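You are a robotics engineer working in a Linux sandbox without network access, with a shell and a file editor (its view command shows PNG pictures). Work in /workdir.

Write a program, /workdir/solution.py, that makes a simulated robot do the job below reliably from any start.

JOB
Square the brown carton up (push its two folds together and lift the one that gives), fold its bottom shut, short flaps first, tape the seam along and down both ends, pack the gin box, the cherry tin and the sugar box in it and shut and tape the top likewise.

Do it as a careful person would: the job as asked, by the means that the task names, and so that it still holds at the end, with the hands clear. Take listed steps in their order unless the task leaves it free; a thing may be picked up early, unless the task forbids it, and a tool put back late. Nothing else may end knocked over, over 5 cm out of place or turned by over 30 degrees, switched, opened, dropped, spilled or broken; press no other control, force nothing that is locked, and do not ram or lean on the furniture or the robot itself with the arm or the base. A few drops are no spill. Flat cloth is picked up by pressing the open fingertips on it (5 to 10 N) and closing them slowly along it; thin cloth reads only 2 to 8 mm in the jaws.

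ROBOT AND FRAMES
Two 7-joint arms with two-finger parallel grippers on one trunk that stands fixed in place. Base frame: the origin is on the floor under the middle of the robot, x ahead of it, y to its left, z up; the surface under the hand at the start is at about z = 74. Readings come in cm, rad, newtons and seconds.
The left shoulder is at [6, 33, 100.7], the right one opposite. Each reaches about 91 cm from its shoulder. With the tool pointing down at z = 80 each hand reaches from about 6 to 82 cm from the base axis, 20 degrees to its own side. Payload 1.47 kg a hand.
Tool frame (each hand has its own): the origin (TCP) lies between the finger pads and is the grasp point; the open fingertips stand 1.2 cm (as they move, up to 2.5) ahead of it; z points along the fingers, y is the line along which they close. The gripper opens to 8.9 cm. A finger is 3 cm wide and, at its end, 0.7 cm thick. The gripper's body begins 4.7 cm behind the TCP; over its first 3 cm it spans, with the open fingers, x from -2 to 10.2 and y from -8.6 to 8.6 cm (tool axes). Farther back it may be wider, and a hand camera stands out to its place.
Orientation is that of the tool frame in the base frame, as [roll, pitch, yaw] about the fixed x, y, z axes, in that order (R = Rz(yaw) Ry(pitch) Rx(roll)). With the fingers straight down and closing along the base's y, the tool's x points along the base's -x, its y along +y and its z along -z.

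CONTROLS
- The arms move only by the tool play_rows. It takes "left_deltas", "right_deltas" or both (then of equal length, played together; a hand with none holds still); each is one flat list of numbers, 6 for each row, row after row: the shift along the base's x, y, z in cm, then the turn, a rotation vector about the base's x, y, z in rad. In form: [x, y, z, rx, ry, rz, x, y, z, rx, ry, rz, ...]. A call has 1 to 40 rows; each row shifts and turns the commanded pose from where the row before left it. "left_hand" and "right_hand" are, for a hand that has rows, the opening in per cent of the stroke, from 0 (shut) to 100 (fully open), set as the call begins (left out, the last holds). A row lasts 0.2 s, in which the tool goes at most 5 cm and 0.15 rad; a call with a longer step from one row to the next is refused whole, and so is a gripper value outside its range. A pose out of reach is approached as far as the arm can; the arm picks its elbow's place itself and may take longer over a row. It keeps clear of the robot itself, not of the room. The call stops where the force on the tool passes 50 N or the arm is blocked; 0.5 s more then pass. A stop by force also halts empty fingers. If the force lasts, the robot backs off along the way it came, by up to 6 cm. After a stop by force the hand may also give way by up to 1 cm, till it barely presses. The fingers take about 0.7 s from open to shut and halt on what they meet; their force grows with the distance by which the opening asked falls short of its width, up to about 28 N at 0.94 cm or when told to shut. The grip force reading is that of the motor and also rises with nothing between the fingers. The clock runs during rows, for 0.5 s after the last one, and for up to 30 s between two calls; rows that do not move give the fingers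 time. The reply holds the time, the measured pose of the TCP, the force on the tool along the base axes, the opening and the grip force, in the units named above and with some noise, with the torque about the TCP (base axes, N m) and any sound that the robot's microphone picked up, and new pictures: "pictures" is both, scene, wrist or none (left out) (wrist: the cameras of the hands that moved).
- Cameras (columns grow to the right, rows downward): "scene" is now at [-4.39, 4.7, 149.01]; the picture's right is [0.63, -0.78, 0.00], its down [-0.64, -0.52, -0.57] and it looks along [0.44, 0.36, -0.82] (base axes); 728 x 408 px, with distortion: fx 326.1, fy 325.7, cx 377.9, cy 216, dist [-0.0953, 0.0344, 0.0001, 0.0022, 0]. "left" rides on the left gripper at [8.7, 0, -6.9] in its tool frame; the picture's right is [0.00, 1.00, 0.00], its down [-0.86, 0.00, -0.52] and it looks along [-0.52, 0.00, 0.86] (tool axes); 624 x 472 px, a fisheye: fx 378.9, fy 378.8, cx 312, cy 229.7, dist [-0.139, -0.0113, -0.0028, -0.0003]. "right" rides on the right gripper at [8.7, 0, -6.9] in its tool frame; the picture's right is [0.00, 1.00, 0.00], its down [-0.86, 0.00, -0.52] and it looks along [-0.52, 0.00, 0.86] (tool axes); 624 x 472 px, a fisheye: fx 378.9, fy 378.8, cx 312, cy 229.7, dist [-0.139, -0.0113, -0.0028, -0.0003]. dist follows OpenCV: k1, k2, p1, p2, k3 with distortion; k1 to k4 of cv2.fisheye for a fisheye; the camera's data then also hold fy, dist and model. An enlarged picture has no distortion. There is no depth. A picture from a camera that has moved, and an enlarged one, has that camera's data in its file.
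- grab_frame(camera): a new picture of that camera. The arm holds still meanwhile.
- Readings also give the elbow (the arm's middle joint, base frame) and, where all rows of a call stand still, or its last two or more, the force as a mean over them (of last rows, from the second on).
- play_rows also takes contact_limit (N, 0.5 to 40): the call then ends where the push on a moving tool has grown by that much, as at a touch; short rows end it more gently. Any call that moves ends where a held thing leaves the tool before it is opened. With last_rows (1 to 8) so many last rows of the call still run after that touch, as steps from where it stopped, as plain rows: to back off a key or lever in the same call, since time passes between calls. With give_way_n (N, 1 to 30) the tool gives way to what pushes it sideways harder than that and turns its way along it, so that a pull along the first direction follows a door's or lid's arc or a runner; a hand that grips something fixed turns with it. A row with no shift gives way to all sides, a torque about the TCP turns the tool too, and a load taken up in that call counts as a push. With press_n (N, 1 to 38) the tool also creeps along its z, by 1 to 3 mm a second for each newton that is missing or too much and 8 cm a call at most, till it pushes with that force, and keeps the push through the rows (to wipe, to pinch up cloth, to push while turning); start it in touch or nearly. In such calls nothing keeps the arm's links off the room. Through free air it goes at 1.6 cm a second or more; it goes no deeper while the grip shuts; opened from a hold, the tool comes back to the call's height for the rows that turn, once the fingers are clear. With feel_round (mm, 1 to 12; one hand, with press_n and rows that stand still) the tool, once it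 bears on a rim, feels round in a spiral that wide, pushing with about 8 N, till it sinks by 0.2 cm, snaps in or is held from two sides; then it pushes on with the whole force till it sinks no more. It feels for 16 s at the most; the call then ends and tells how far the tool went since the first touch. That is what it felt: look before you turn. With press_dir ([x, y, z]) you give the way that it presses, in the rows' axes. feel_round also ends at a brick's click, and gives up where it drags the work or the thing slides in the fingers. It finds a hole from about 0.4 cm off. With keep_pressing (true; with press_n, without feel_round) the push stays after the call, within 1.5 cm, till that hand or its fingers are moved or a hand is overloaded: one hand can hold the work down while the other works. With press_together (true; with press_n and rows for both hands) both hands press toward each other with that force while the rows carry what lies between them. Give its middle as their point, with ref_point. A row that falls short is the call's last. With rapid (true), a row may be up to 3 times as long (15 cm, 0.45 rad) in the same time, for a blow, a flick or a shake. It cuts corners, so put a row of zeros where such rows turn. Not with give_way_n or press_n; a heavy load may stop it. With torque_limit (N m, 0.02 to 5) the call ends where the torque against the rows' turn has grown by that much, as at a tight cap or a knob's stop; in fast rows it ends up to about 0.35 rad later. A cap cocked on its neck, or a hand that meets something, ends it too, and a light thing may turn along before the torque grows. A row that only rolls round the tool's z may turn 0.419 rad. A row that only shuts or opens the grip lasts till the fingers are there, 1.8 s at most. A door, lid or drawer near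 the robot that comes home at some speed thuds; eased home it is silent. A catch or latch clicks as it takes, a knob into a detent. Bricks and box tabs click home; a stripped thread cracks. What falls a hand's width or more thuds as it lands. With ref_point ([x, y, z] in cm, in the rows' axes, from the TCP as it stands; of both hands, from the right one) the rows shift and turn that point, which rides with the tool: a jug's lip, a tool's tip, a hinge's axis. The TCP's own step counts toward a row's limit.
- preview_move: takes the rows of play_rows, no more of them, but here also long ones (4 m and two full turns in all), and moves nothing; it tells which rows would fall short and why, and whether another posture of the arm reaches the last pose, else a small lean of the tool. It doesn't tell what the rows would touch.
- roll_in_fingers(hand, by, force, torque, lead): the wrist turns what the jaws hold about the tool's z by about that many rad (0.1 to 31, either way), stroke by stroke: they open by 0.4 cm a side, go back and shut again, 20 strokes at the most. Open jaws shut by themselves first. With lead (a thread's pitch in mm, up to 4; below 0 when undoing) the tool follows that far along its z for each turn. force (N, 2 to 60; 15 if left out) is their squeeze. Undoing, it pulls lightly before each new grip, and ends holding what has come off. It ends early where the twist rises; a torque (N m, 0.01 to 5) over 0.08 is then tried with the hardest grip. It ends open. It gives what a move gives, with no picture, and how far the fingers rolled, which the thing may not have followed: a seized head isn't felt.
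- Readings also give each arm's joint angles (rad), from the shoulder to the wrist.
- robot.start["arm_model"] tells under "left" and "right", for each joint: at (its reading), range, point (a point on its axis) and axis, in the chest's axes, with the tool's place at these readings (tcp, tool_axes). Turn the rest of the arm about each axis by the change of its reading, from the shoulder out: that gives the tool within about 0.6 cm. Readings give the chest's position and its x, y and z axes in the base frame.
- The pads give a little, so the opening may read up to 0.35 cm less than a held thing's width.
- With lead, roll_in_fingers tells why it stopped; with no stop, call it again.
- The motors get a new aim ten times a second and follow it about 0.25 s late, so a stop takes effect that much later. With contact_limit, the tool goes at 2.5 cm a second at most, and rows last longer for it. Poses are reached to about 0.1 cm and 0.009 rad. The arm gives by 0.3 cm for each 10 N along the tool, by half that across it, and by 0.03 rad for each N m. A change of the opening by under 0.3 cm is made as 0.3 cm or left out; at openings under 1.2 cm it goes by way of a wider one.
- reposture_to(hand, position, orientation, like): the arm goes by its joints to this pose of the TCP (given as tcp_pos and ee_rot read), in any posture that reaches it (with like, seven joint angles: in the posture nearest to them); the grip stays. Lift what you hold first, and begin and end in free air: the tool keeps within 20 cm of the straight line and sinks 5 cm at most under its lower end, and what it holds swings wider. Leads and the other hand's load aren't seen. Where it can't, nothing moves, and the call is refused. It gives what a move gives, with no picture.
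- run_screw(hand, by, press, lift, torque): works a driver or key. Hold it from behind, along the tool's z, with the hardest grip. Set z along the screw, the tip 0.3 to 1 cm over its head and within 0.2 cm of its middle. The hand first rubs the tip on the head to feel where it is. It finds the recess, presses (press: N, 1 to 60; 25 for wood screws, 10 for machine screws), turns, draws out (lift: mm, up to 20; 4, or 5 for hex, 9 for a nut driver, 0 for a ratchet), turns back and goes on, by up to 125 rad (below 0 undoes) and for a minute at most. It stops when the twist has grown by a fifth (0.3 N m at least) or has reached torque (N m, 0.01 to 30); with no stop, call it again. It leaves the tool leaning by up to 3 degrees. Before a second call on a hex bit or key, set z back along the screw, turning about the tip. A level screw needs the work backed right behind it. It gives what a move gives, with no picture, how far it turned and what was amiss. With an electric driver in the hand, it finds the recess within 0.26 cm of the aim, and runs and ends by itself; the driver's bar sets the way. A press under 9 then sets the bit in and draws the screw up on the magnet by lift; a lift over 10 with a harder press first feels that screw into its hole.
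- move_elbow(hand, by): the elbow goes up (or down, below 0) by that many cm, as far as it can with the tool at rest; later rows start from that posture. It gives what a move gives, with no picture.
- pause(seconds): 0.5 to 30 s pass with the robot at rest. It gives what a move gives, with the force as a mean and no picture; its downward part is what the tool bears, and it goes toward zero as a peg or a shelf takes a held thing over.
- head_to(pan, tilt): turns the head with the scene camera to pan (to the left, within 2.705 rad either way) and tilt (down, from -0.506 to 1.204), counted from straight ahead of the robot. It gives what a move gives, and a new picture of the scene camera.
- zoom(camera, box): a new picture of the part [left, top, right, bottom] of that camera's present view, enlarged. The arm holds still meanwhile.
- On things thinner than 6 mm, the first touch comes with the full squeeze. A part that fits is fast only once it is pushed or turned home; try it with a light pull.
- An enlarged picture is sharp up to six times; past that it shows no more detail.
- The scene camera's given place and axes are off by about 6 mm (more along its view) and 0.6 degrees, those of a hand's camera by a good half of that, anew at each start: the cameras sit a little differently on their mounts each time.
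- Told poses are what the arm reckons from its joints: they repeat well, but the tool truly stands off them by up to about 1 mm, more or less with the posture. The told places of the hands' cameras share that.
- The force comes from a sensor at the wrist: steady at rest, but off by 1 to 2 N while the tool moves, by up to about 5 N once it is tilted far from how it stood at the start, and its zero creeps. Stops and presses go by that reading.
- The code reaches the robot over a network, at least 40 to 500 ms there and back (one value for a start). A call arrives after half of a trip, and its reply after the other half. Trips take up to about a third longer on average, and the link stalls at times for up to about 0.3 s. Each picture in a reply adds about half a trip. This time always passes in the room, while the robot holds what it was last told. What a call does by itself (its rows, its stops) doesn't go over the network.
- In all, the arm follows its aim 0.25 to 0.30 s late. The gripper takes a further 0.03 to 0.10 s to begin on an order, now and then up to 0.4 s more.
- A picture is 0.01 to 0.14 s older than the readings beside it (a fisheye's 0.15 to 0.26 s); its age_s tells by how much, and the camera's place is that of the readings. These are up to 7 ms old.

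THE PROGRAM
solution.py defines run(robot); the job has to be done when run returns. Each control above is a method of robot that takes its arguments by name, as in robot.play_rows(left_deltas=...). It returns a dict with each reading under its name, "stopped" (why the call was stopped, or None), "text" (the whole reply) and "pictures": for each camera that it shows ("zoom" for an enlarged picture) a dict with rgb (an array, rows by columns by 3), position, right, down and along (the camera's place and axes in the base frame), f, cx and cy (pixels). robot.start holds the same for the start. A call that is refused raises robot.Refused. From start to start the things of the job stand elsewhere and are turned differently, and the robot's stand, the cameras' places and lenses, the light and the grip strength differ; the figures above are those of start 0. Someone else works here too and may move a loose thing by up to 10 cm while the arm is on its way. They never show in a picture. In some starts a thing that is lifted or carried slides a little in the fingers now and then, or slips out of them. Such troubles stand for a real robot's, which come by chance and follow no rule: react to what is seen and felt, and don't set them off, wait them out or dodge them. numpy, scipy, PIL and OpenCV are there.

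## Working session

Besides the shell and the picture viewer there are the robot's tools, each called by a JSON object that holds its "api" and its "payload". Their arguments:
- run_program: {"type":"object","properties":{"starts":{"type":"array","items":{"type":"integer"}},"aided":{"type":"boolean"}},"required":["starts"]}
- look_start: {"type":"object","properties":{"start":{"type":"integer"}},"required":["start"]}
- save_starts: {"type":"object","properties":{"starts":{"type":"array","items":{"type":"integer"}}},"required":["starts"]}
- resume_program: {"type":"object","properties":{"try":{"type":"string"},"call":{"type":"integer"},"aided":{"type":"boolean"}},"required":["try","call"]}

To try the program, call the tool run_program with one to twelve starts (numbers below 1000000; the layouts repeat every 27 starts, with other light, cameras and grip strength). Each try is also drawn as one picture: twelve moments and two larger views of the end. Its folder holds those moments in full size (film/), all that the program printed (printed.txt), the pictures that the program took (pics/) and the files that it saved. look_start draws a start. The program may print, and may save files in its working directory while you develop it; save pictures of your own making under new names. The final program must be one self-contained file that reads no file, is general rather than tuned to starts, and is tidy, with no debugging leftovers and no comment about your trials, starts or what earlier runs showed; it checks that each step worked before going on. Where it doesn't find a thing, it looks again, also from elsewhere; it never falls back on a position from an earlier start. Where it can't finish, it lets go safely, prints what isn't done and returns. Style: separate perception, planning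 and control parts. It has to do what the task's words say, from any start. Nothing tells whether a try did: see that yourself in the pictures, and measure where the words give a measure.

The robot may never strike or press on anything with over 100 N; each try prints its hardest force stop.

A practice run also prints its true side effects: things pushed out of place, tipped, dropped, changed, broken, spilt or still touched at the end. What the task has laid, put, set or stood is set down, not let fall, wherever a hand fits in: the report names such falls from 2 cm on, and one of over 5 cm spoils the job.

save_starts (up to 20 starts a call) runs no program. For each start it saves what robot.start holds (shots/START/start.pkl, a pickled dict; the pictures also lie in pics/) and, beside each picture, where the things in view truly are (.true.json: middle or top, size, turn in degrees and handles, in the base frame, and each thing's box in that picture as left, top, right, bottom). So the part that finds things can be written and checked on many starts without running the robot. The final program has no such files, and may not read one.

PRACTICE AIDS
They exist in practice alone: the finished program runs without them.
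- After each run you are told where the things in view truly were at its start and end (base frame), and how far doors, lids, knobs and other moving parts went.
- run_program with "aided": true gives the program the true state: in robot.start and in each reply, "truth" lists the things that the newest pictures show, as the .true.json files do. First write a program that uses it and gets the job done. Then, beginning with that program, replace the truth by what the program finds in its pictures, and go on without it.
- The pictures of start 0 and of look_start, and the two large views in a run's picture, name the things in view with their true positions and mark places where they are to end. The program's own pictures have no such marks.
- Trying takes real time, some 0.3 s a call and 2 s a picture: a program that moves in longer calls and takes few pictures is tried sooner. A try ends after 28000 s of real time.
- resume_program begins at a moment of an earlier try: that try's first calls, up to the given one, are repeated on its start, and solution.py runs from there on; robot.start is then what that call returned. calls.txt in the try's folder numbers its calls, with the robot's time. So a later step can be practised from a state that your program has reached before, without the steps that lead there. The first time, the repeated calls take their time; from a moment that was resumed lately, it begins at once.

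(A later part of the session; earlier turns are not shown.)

View /workdir/pics/a.png

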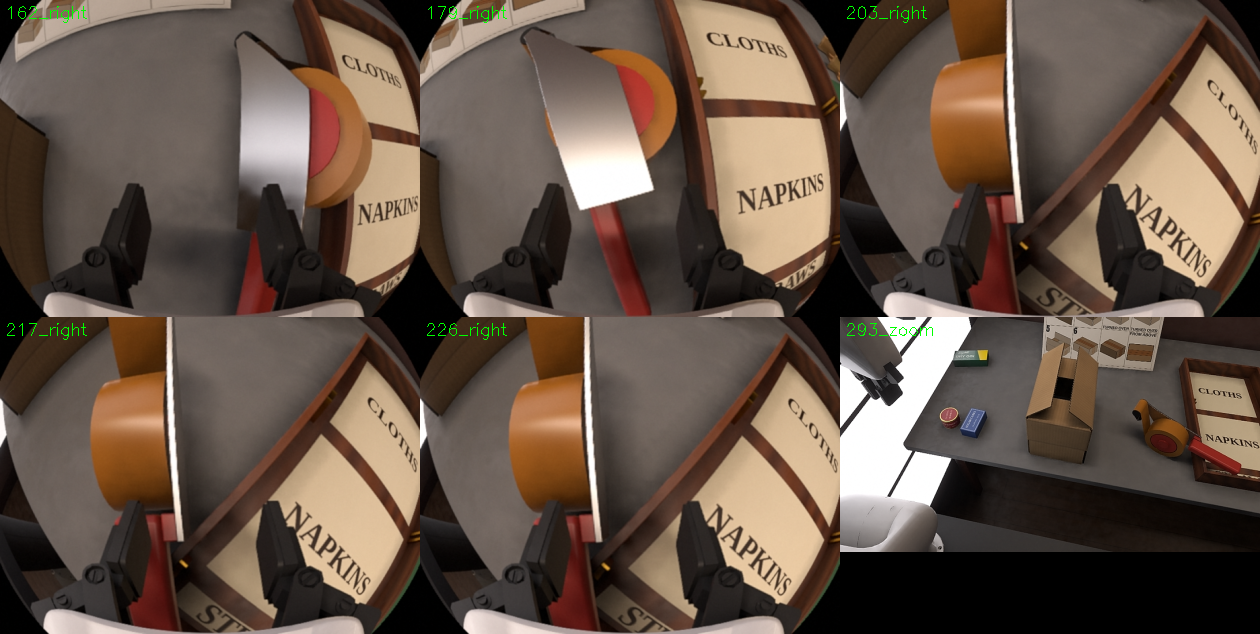

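```bash
cd /workdir; wc -l src/*.py; cat src/p5_job.py
```

```text
   126 src/dbg.py
    28 src/final.py
    90 src/p0_base.py
   463 src/p1_see.py
   208 src/p2_arm.py
   520 src/p3_plan.py
   241 src/p4_control.py
   787 src/p5_job.py
    16 src/p6_run.py
  2479 total
# ================================================================ the job

TRIES = 7    # for each step


class Job:
    """The steps of the job. Each can be begun anew after a Trouble."""

    def __init__(self, robot):
        self.hands, self.eyes = Hands(robot), Eyes(robot)
        self.shape, self.spot = FLAT, None    # the carton
        self.seen_clearly = None              # its spot as last seen with the arms out of the way
        self.things = {}                      # where the goods and the tape gun lie, or were taken from
        self.seen_twice = None                # the spot of one of them that a second search has borne out
        self.packed, self.mirror = [], None   # the goods in the carton, and which way round their pattern lies
        self.gun_home = None                  # where the tape gun has to go back to
        self.gun_misses = 0                   # how often in a row the hand has failed to take hold of it

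    @property
    def room(self):
        return self.hands.room

    # ---- getting about

    def obstacles(self):
        """What an arm has to stay out of when it swings: the low things on the table, and the carton."""
        out = [Bulk(Spot(self.room.front + 45, 0, 0), (50, 200), 6)]
        if self.spot is not None:
            size = np.abs(self.shape.points).max(0)
            out.append(Bulk(self.spot, size[:2], size[2]))
        return out

    def swing(self, hand, way):
        self.hands.swing(hand, way, self.obstacles())

    def park(self, *hands):
        for hand in hands or HANDS:
            if gap(self.hands.aim[hand], PARK[hand])[0] > 2 and self.hands.holds(hand) != GUN:
                self.swing(hand, [PARK[hand]])

    def choose(self, plan, choices):
        """The first choice whose plan leaves the arms enough room, or else the one that leaves most."""
        margins = []
        for choice in choices:
            margins.append(self.hands.margin(ways_of(plan(choice))))
            if margins[-1] > 3:
                break
        log('choose', np.array(margins))
        return choices[int(np.argmax(margins))]

    def approach(self, plan, choices):
        """Brings the hands to the start of the best plan(choice), for where the carton is then; gives the choice."""
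        for _ in range(3):
            choice = self.choose(plan, choices)
            ways = ways_of(plan(choice))
            for hand in HANDS:
                if hand not in ways:
                    self.park(hand)
            for hand, way in ways.items():
                self.swing(hand, way)
            expected = self.spot
            self.find_carton()
            start = {hand: way[:1] for hand, way in ways_of(plan(choice)).items()}
            off = max(gap(self.hands.aim[hand], way[0])[0] for hand, way in start.items())
            if off < 4 and abs(self.spot.yaw - expected.yaw) < 10:
                if off > 0.6:
                    self.hands.move(start)
                return choice
        raise Trouble('the carton does not stay in its place')

    def withdraw(self):
        """Lets go of the carton and takes the hands clear of it."""
        hands = self.hands
        top = TABLE + max(bulk.top for bulk in self.obstacles())
        for hand in HANDS:
            if not hands.holds(hand) and hands.shut[hand]:
                hands.grip(hand, hands.width(hand) + 2)
        hands.move({hand: [relieved(hands.aim[hand], hands.force(hand))] for hand in HANDS})
        with suppress(Trouble):
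            hands.ease({hand: [lifted(hands.aim[hand], top + REACHES[hands.holds(hand)])] for hand in HANDS}, 20)
        self.park()

    def let_go(self):
        """Sets down whatever the hands hold and takes them away."""
        for action in (self.withdraw, self.put_good_back, self.put_gun_back, self.park):
            try:
                action()
            except Trouble as trouble:
                print(f'While letting go: {trouble}.')

    # ---- looking

    def look(self, candidates, reach=11, swing=30):
        """How well each (shape, spot) fits, near that spot, to what the head camera sees."""
        points = np.vstack([spot.world(shape.points) for shape, spot in candidates])
        size, middle = np.ptp(points, axis=0), (points.min(0) + points.max(0)) / 2
        view = self.eyes.head(block(size + (2 * reach, 2 * reach, 0), middle))
        return [fit(view, shape, spot, reach, swing, self.hands.balls()) for shape, spot in candidates]

    def look_at_table(self):
        return self.eyes.head(block((66, 100, 6), (self.room.front + 23, self.room.left - 43, TABLE + 3)))

    def find_carton(self):
        """Looks where the carton is. With the arms in the picture, that may only show that it is still there."""
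        [match] = self.look([(self.shape, self.spot)])
        check(self, match)
        doubtful = match.hidden > 0.2 or self.spot is self.seen_clearly
        if doubtful and match.kept > 0.85 and (match.hidden > 0.2 or match.spot.distance(self.spot) < 2):
            return
        if doubtful or match.quality < 0.75:
            self.stand_back()
        else:
            self.spot = match.spot

    def stand_back(self):
        """Takes the hands away, for a clear look at the carton."""
        self.park()
        for reach, swing, needed in ((11, 30, 0.75), (20, 80, 0.6)):
            [match] = self.look([(self.shape, self.spot)], reach, swing)
            check(self, match)
            if match.quality > needed:
                self.spot = self.seen_clearly = match.spot
                return
        self.eyes.turn_head()
        raise Trouble('the carton is not to be seen in the shape that it should have')

    def identify(self, candidates):
        """Takes the carton to have that one of the (shape, spot) candidates which explains the picture best."""
        matches = self.look(candidates)
        best = int(np.argmax([match.weight() for match in matches]))
        log('identify', best, matches[best].spot, np.array([m.quality for m in matches]), np.array([m.cover / matches[best].cover for m in matches]))
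        self.shape, near = candidates[best]
        self.spot = matches[best].spot if matches[best].quality > 0.75 else near

    def confirm(self, after, target):
        """Makes sure that the carton has taken on the shape after, near the target."""
        self.identify([(after, target), (self.shape, self.spot)])
        if self.shape is not after:
            raise Trouble('the carton has stayed as it was')

    def look_round(self):
        """Takes note of things that have been moved."""
        view = self.look_at_table()
        for name, spot in self.things.items():
            match = fit(view, SHAPES[name], spot, 12, 45)
            if match.quality > 0.8 and match.spot.distance(spot) > 1:
                log('MOVED', name, spot, match.spot, match.quality)
                self.things[name] = match.spot

    def views_for(self, name):
        """Views in which to search for a thing: from the head, then from above the likeliest places."""
        self.park()
        yield self.look_at_table()
        hand = 'right' if name == GUN else 'left'
        for spot in (self.things[name], self.spot):
            self.swing(hand, [look_pose([spot.foot], self.room, -90 * SIDES[hand], self.obstacles())])
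            self.hands.grip(hand, STROKE)
            yield self.eyes.wrist(hand)

    def locate(self, name):
        """Searches for a thing that is not where it was; gives the shape in which it is seen."""
        for view in self.views_for(name):
            match = find_thing(view, name, self.room, 16)
            if name == GUN:
                standing = fit(view, ON_SIDE, match.spot, 4, 20), fit(view, ON_EDGE, self.things[GUN], 4, 15)
                log('stances', *[(_f(m.quality), _f(m.weight() * 100)) for m in (match, *standing)])
                match = max(match, *standing, key=Match.weight)
            log('find', name, match.spot, match.quality, match.shape is UPTURNED, match.shape is ON_EDGE, match.shape is ON_SIDE)
            if match.quality - match.hidden > 0.55:
                self.things[name] = match.spot
                return match.shape
        raise Trouble(f'the {name} is not to be seen')

    def sight(self, hand, name):
        """Looks at a thing from the hand that hovers over it. True if it still lies about where it was thought to."""
        expected = self.things[name]
        match = fit(self.eyes.wrist(hand), SHAPES[name], expected, 3, 12)
        log('sight', name, expected, match.spot, match.quality, match.hidden)
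        off, trusted = match.spot.distance(expected), expected is self.seen_twice
        self.seen_twice = None
        if match.quality > (0.7 if name == GUN else 0.3 + 0.1 * off) and match.hidden < 0.3 and off < 3.5:
            self.things[name] = match.spot
            return off < 1.5
        if trusted:
            return True
        shape = self.locate(name)
        if self.things[name].distance(expected) < 0.7:
            self.seen_twice = self.things[name]
        if name == GUN:
            self.set_gun_right(shape)
        return False

    def find_all(self):
        """Finds the table, the flat carton, the goods and the tape gun with the head camera."""
        room = self.hands.room = find_room(self.eyes.head())
        self.eyes.edges = room.front, room.left
        view = self.look_at_table()
        for name in SHAPES:
            match = find_thing(view, name, room)
            if match.quality < 0.55:
                raise Trouble(f'the {name} is not to be seen')
            self.things[name] = match.spot
        near = search(view, FLAT, (room.front - 8, room.back), (room.left - 80, room.left - 10))
        self.spot = fit(view, FLAT, near, 6, 45).spot
        return [('scene', view, name, middle_of(name, spot)) for name, spot in self.things.items()]

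    def survey(self):
        """Finds everything, and sets the cameras right by seeing the same things from several sides."""
        self.park()
        self.eyes.fix = dict.fromkeys(self.eyes.fix, np.zeros(6))
        self.eyes.turn_head()
        sightings, first, depth_errors = self.find_all(), dict(self.things), []
        for hand, names in (('left', GOODS), ('right', [GUN])):
            for camera_side in (90, -90):
                points = [middle_of(name, first[name]) for name in names]
                self.swing(hand, [look_pose(points, self.room, camera_side, self.obstacles())])
                self.hands.grip(hand, STROKE)
                view = self.eyes.wrist(hand)
                for name in names:
                    match = fit(view, SHAPES[name], first[name], 5, 10)
                    if match.quality > 0.8:
                        sightings.append((hand, view, name, middle_of(name, match.spot)))
                        depth_errors += [depth_error(view, match.spot)] if name == GUN else []
            self.park(hand)
        sightings += self.find_all()
        if any(first[name].distance(spot) > 1 for name, spot in self.things.items()):
            raise Trouble('something was moved while the cameras were being set')
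        log('sightings', len(sightings))
        self.eyes.fix = calibrate(sightings, depth_errors)
        self.find_all()
        self.gun_home = self.things[GUN]
        check_all(self)

    # ---- making up the carton

    def slide_flat(self):
        """Slides the flat carton to where the hands have room at its folds."""
        hands = self.hands
        for _ in range(2):
            target = flat_target(self.spot, self.room, bulks(self.things))
            log('flat', self.spot, target)
            if target is self.spot:
                return
            planned_from = self.spot
            pitch = self.approach(lambda pitch: plan_slide(self.spot, target, pitch), (0, 10, 20))
            if self.spot.distance(planned_from) < 2:
                plan = plan_slide(self.spot, target, pitch)
                hands.move(plan['near'], grip=dict(left=0, right=0))
                hands.ease(plan['down'])
                hands.drag(plan['slide'], 6)
                hands.move(plan['up'])
                self.spot = target
                self.find_carton()
            self.look_round()

    def raise_walls(self, pitch):
        hands, plan = self.hands, plan_square(self.shape, self.spot, pitch)
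        hands.move(plan['near'], grip=dict(left=0, right=0))
        hands.ease(plan['down'])
        zero = hands.forces()
        hands.move(plan['push'], step=0.5)
        show(hands, 'push')
        if hands.squeeze(self.spot.across, zero) < 6 * squeezed(self.shape.angle):
            raise Trouble('the folds are not between the hands')
        hands.move(plan['lift'], step=1.0)
        show(hands, 'lift'); truth(hands)
        plan = plan_square(self.shape, self.spot, pitch, hands.press(['right'], -Z, 14, 2.0, zero)['right'])
        show(hands, 'pressed'); truth(hands)
        hands.move(plan['leave'], step=2.0)
        show(hands, 'leave'); truth(hands)
        hands.move(plan['bend'], step=1.0)
        show(hands, 'bend'); truth(hands)
        if (hands.force('right') - zero['right'])[2] < 5:
            raise Trouble('the fold has slipped from the finger')
        hands.wait(6)
        hands.move(plan['back'], step=2)

    def square(self):
        if self.shape is FLAT:
            self.slide_flat()
        planned_from = self.spot
        pitch = self.approach(lambda pitch: plan_square(self.shape, self.spot, pitch), (0, 6, 12, 18))
        if self.spot.distance(planned_from) > 2:
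            raise Trouble('the carton was moved')
        try:
            self.raise_walls(pitch)
            self.confirm(Carton(LYING, OPEN, OPEN), squared_spot(self.shape, self.spot))
        except Trouble:
            self.withdraw()
            self.identify([(shape, self.spot) for shape in [FLAT, *map(Sleeve, range(6, 79, 3))]])
            raise

    def tip(self, after, target):
        """Sets the carton down at the target; tipped a quarter turn forward if after, its shape then, is another."""
        hands = self.hands
        angle, pitches = (0, (0, 12, 24)) if after is self.shape else (90, (60, 70, 50, 42, 34, 26, 78, 18))
        pitch = self.approach(lambda pitch: plan_tip(self.shape, self.spot, target, pitch, angle), pitches)
        plan = plan_tip(self.shape, self.spot, target, pitch, angle)
        hands.ease(plan['down'], grip=dict(left=CLAMP, right=CLAMP))
        zero = hands.forces()
        hands.move(plan['clamp'], step=0.5)
        show(hands, 'clamp')
        if hands.squeeze(self.spot.across, zero) < 4:
            raise Trouble('the carton is not between the hands')
        try:
            hands.move(plan['turn'], step=2, turn_step=0.1, carrying=True)
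            hands.move(plan['lower'], step=0.5)
< truncated lines 319-477 >
...)
        log('shove', gun, shove_way(stance, gun, home), slants[0]); snap(self)
        self.swing('right', ways_of(plan)['right'])
        hands.grip('right', 0)
        hands.ease(plan['near'], 4)
        if hands.move(plan['down'], contact_limit=3):
            raise Trouble('the tape gun is not under the fingers')
        with suppress(Trouble):    # it may topple from under the fingers
            hands.drag(plan['slide'], 8)
        show(hands, 'shoved'); snap(self)
        self.withdraw()

    def set_gun_right(self, stance):
        """Lays the tape gun so that the hand can take it up for work. An upturned one is stood on its edge,
        where the hand can change over to its right side."""
        layout = partial(gun_layout, self.gun_home, self.room)
        if stance is ON_SIDE or self.gun_misses > 1:
            self.gun_misses = min(self.gun_misses, 1)
            self.shove_gun(stance)
            stance = self.locate(GUN)
        if stance is ON_SIDE:
            raise Trouble('the tape gun has not toppled')
        if stance is not ON_EDGE and not self.can_take_gun():
            side = -1 if stance is UPTURNED else 1
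            self.move_gun(stance, stance, [layout()], [(side, 0, 0), (side, 0, 180), (side, 25, 0), (side, 45, 0)])
            stance = self.locate(GUN)
        if stance is UPTURNED:
            self.move_gun(UPTURNED, ON_EDGE, [layout(30), layout(15), layout(0)], [(-1, 45, 0)])
            stance = self.locate(GUN)
        if stance is ON_EDGE:
            self.move_gun(ON_EDGE, RIGHT_SIDE_UP, [layout()], [(1, 45, 0)])

    def set_gun_down(self, down, opening=5.5):
        """Lowers the tape gun till the table bears it, and lets go. It may hang lower than it was grasped."""
        hands, zero = self.hands, self.hands.forces()
        hands.move(down, contact_limit=8)
        hands.press(['right'], -Z, 4, 2 + gap(hands.aim['right'], down['right'][-1])[0], zero)
        show(hands, 'laid')
        hands.release('right', opening)

    def hover_over_gun(self):
        """Brings the right hand over the tape gun, in a posture for taping, and sees that the gun lies ready there."""
        for _ in range(4):
            taking = ways_of(plan_gun(self.things[GUN], self.room))['right'][1:]
            whole = taking + ways_of(plan_tape(self.shape, self.spot))['right']
            self.swing('right', whole if self.hands.margin(dict(right=whole)) > 0 else taking)
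            self.hands.grip('right', 5.5)
            if self.sight('right', GUN):
                return
        raise Trouble('the tape gun does not stay in its place')

    def take_gun(self):
        """Takes the tape gun up; gives its seat in the hand."""
        hands = self.hands
        if self.gun_misses > 1:
            self.set_gun_right(self.locate(GUN))
        self.hover_over_gun()
        plan = plan_gun(self.things[GUN], self.room)
        hands.move(plan['near'])
        self.gun_misses += 1
        hands.ease(dict(right=plan['behind']['right'] + plan['down']['right']), 5, slack=1.2)
        hands.press(['right'], -Z, 4, 1.6)
        hands.move(dict(right=[shifted(hands.aim['right'], Z * 0.33)]))    # the fingertips advance as they close
        hands.take('right', GUN, GUN_LOAD)
        self.gun_misses = 0
        show(hands, 'gripped')
        seat = self.gun_seat()
        hands.move(plan['up'], step=2.5)
        return seat

    def carry_gun(self, way):
        """Takes the gun to the start of the way: straight there, unless the arm needs another posture for the way."""
        if self.hands.can_follow('right', way):
            self.hands.move(dict(right=way[:1]), step=2.5, turn_step=0.1)
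        else:
            log('The gun has to swing', self.hands.joints('right'))
            self.swing('right', way)

    def ready_gun(self):
        """Brings the gun beside the carton; gives the force read in free air, with it slanted and upright."""
        weights, plan = [], plan_tape(self.shape, self.spot)
        self.carry_gun(ways_of(plan)['right'])
        for stage in ('slanted', 'upright'):
            self.hands.move(plan[stage], step=2.5, turn_step=0.1, rest=3)
            weights.append((self.hands.aim['right'][1] @ GRASP_AXES.T, self.hands.force('right')))
        log('weights', weights[0][1], weights[1][1], self.hands.joints('right')); slip(self.hands)
        return weights

    def tape(self):
        """Holds the long flaps shut and lays a strip up the far wall, along the seam and down the near wall."""
        hands = self.hands
        self.put_gun_back()
        self.stand_back()
        if hands.margin(ways_of(plan_tape(self.shape, self.spot))) < -2:
            self.tip(self.shape, self.taping_place())
            self.stand_back()
        seat = self.take_gun()
        roller = Roller(hands, self.ready_gun())
        pitch = self.approach(lambda pitch: plan_hold(self.shape, self.spot, pitch), (18, 26, 10))
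        hold, plan = plan_hold(self.shape, self.spot, pitch), plan_tape(self.shape, self.spot)
        track = seam_track(self.shape, self.spot)
        hands.grip('left', 6)
        zero = hands.forces()
        hands.ease(hold['down'], 25)
        hands.ease(hold['shut'], 25, grip=dict(left=4))
        hands.press(['left'], -Z, 12, 1.0, zero)
        show(hands, 'held'); truth(hands)
        hands.move(plan['above'], step=2)
        slide = self.gun_seat() - seat
        log('seat', seat, slide)
        if not hands.holds('right') or np.hypot(slide[0] / 1.5, slide[2]) > 0.9:
            raise Trouble('the tape gun has slid in the fingers')
        hands.ease(plan['enter'], 4)
        if not roller.feel(track['far_wall'][:1]):
            raise Trouble('the roller does not meet the carton')
        hands.heard('rip')
        roller.feel(track['far_wall'][1:])
        roller.climb(track['far_edge'])
        begun = hands.heard('rip')
        roller.feel(track['start'])
        self.shape = self.shape.with_flaps(SHUT)
        hands.move(hold['lift'], step=1.0, grip=dict(left=4.6))
        hands.move(hold['aside'], step=1.5, grip=dict(left=0))
        hands.press(['left'], -Z, 10, 3.0)
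        show(hands, 'aside'); truth(hands); slip(hands)
        roller.feel(track['seam'])
        roller.run(track['near_edge'])
        roller.feel(track['near_wall'])
        slip(hands)
        cut = hands.heard('snap') or any(roller.run([mark]) or hands.heard('snap') for mark in track['cut'])
        hands.move(plan['leave'], step=2)
        hands.move(hold['up'])
        if not (begun and cut):
            raise Trouble('the tape was not cut' if begun else 'the tape did not take on the far wall')
        self.check_tape()

    def check_tape(self):
        self.stand_back()
        if min(taped_share(self.eyes.head(self.spot.world(self.shape.points * 1.2)), self.shape, self.spot)) < 0.7:
            raise Trouble('the strip is not all there')

    def put_gun_back(self):
        """Lays the gun down in its place, if the hand holds it. It may hang lower than it was grasped."""
        hands = self.hands
        if not hands.holds('right'):
            return
        self.things[GUN] = self.gun_home
        plan = plan_gun(self.gun_home, self.room)
        hands.move(plan_tape(self.shape, self.spot)['slanted'], step=2.5, turn_step=0.1)
        self.carry_gun(ways_of(plan)['right'])
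        hands.move(plan['over'], step=2.5)
        slip(hands)
        self.set_gun_down(plan['down'])
        hands.move({'right': plan['over']['right'][1:]})

    def return_gun(self):
        """Lays the gun where it was taken from; takes it up again if it has come to lie elsewhere."""
        for _ in range(3):
            self.put_gun_back()
            if not self.sight('right', GUN):
                self.hover_over_gun()
            gun, home = self.things[GUN], self.gun_home
            if gun.distance(home) < 3 and abs(wrap(gun.yaw - home.yaw)) < 15:
                return
            self.take_gun()
        raise Trouble('the tape gun is not back in its place')

    # ---- packing

    def tip_on_end(self):
        self.look_round()
        target = packing_target(self.room, bulks(self.things))
        self.tip(Carton(ON_END, OPEN, SHUT), Spot(max(target.x, 48), target.y, 0))

    def tip_upright(self):
        self.tip(Carton(LENGTHWISE, OPEN, SHUT), packing_target(self.room, bulks(self.things)))

    def around(self, name):
        """All that stands round a good."""
        others = {other: spot for other, spot in self.things.items() if other != name}
        return bulks(others) + fixtures(self.room) + self.obstacles()[1:]

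    def choose_grasp(self, name, spot, needed):
        """A way to take a good up at the spot that leaves the hand and the arm the needed room, if there is one."""
        for grasp in grasps(name, spot, self.around(name), needed)[:6]:
            if self.hands.margin(ways_of(plan_pick(name, grasp))) > 0.6 + needed:
                return grasp

    def choose_drag(self, name):
        """Which good to slide where, for the hand to get at the named one."""
        spot = self.things[name]
        for target in drag_targets(name, spot, self.room, self.around(name)):
            if self.choose_grasp(name, target, 1.5):
                return name, target
        for other in sorted(set(self.things) - {name, GUN}, key=lambda other: spot.distance(self.things[other])):
            start = self.things[other]
            for target in drag_targets(other, start, self.room, self.around(other)):
                if target.distance(spot) > start.distance(spot) + 7:
                    return other, target
        raise Trouble(f'there is no getting at the {name}')

    def drag(self, name, target):
        hands = self.hands
        log('drag', name, self.things[name], target)
        slants = [(lean, pitch) for lean in (10, 22) for pitch in (10, 22, 34, 44)]
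        slant = self.choose(lambda slant: plan_drag(name, self.things[name], target, *slant), slants)
        plan = plan_drag(name, self.things[name], target, *slant)
        self.swing('left', ways_of(plan)['left'])
        hands.move(plan['over'], grip=dict(left=STROKE))
        if self.sight('left', name):
            plan = plan_drag(name, self.things[name], target, *slant)
            hands.move(plan['near'], grip=dict(left=0), rest=3)
            hands.ease(plan['down'], 5, slack=1.0)
            hands.drag(plan['slide'], 6)
            self.things[name] = target
            hands.move(plan['up'])

    def pick(self, name):
        """Takes a good up, after making room for the hand if need be."""
        hands, opening = self.hands, GOODS[name][1] + 1.5
        for _ in range(8):
            grasp = self.choose_grasp(name, self.things[name], 0.4)
            log('grasp', name, grasp)
            if grasp is None:
                self.drag(*self.choose_drag(name))
                continue
            plan = plan_pick(name, grasp)
            self.swing('left', ways_of(plan)['left'])
            hands.move(plan['over'], grip=dict(left=opening))
            if self.sight('left', name):
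                break
            if self.in_carton(name):
                return
        else:
            raise Trouble(f'the {name} could not be got at')
        seen = self.things[name]
        self.things[name] = Spot(seen.x, seen.y, grasp.yaw + wrap(seen.yaw - grasp.yaw, SHAPES[name].period))
        plan = plan_pick(name, self.things[name])
        hands.move(plan['near'])
        hands.ease(plan['down'], 5)
        hands.take('left', name)
        hands.move(plan['up'])
        show(hands, 'picked'); in_hand(self, name)

    def put_good_back(self):
        hands, name = self.hands, self.hands.holds('left')
        if name is None:
            return
        plan = plan_pick(name, self.things[name])
        self.swing('left', ways_of(plan)['left'])
        hands.move(plan['over'])
        hands.move(plan['down'], contact_limit=4)
        hands.release('left', GOODS[name][1] + 1.5)
        hands.move(plan['up'])

    def place(self, name):
        hands = self.hands
        self.approach(lambda _: plan_place(name, self.spot, self.mirror), [None])
        in_hand(self, name)
        plan = plan_place(name, self.spot, self.mirror)
        hands.move(plan['near'])
        hands.ease(plan['down'], 5, slack=1.5)
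        show(hands, 'down')
        if not hands.holds('left'):
            raise Trouble(f'the {name} has slipped out')
        hands.release('left', GOODS[name][1] + 0.6)
        hands.move(plan['up'], step=2)
        self.things[name] = slot(name, self.spot, self.mirror)
        share = share_seen(self.eyes.wrist('left'), name, self.things[name], FLOOR)
        log('seen', share); goods(self)
        if share < 0.2:
            self.locate(name)

    def pack(self, name):
        self.put_good_back()
        self.stand_back()
        if self.mirror is None:
            self.mirror = max(MIRRORS, key=lambda mirror: min(
                self.hands.margin(ways_of(plan_place(good, self.spot, mirror))) for good in SLOTS))
        if not self.in_carton(name):
            self.pick(name)
        if self.hands.holds('left'):
            self.place(name)
        if not self.in_carton(name):
            raise Trouble(f'the {name} is not in the carton')
        del self.things[name]
        self.packed.append(name)

    def in_carton(self, name):
        return np.all(np.abs(self.spot.local(self.things[name].foot)[:2]) < (LONG, SHORT))

    def parts(self):
        """The parts of the job in their order, each with its steps."""
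        return [
            ('finding the things', [self.survey]),
            ('squaring the carton up', [self.square]),
            ('folding its bottom shut', [self.stand_up, self.fold_short_flaps, self.turn_for_taping,
                                         self.fold_long_flaps]),
            ('taping its bottom', [self.tape]),
            ('laying the tape gun aside', [self.return_gun]),
            ('turning it over', [self.tip_on_end, self.tip_upright]),
            *[(f'packing the {name}', [partial(self.pack, name)]) for name in SLOTS],
            ('folding its top shut', [self.turn_for_folding, self.fold_short_flaps, self.turn_for_taping,
                                      partial(self.fold_long_flap, 'right'), partial(self.fold_long_flap, 'left')]),
            ('taping its top', [self.tape]),
            ('putting the tape gun back', [self.return_gun]),
            ('taking the hands away', [self.park]),
        ]

    def achieve(self, step):
        """Does a step, and begins it anew if it runs into trouble."""
        for attempt in range(1, TRIES + 1):
            try:
                if attempt > 1:
                    self.withdraw()
                return step()
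            except (Trouble, self.hands.robot.Refused) as trouble:
                if attempt == TRIES:
                    raise
                print(f'Beginning a step anew: {trouble}.')
                troubled(self)
```

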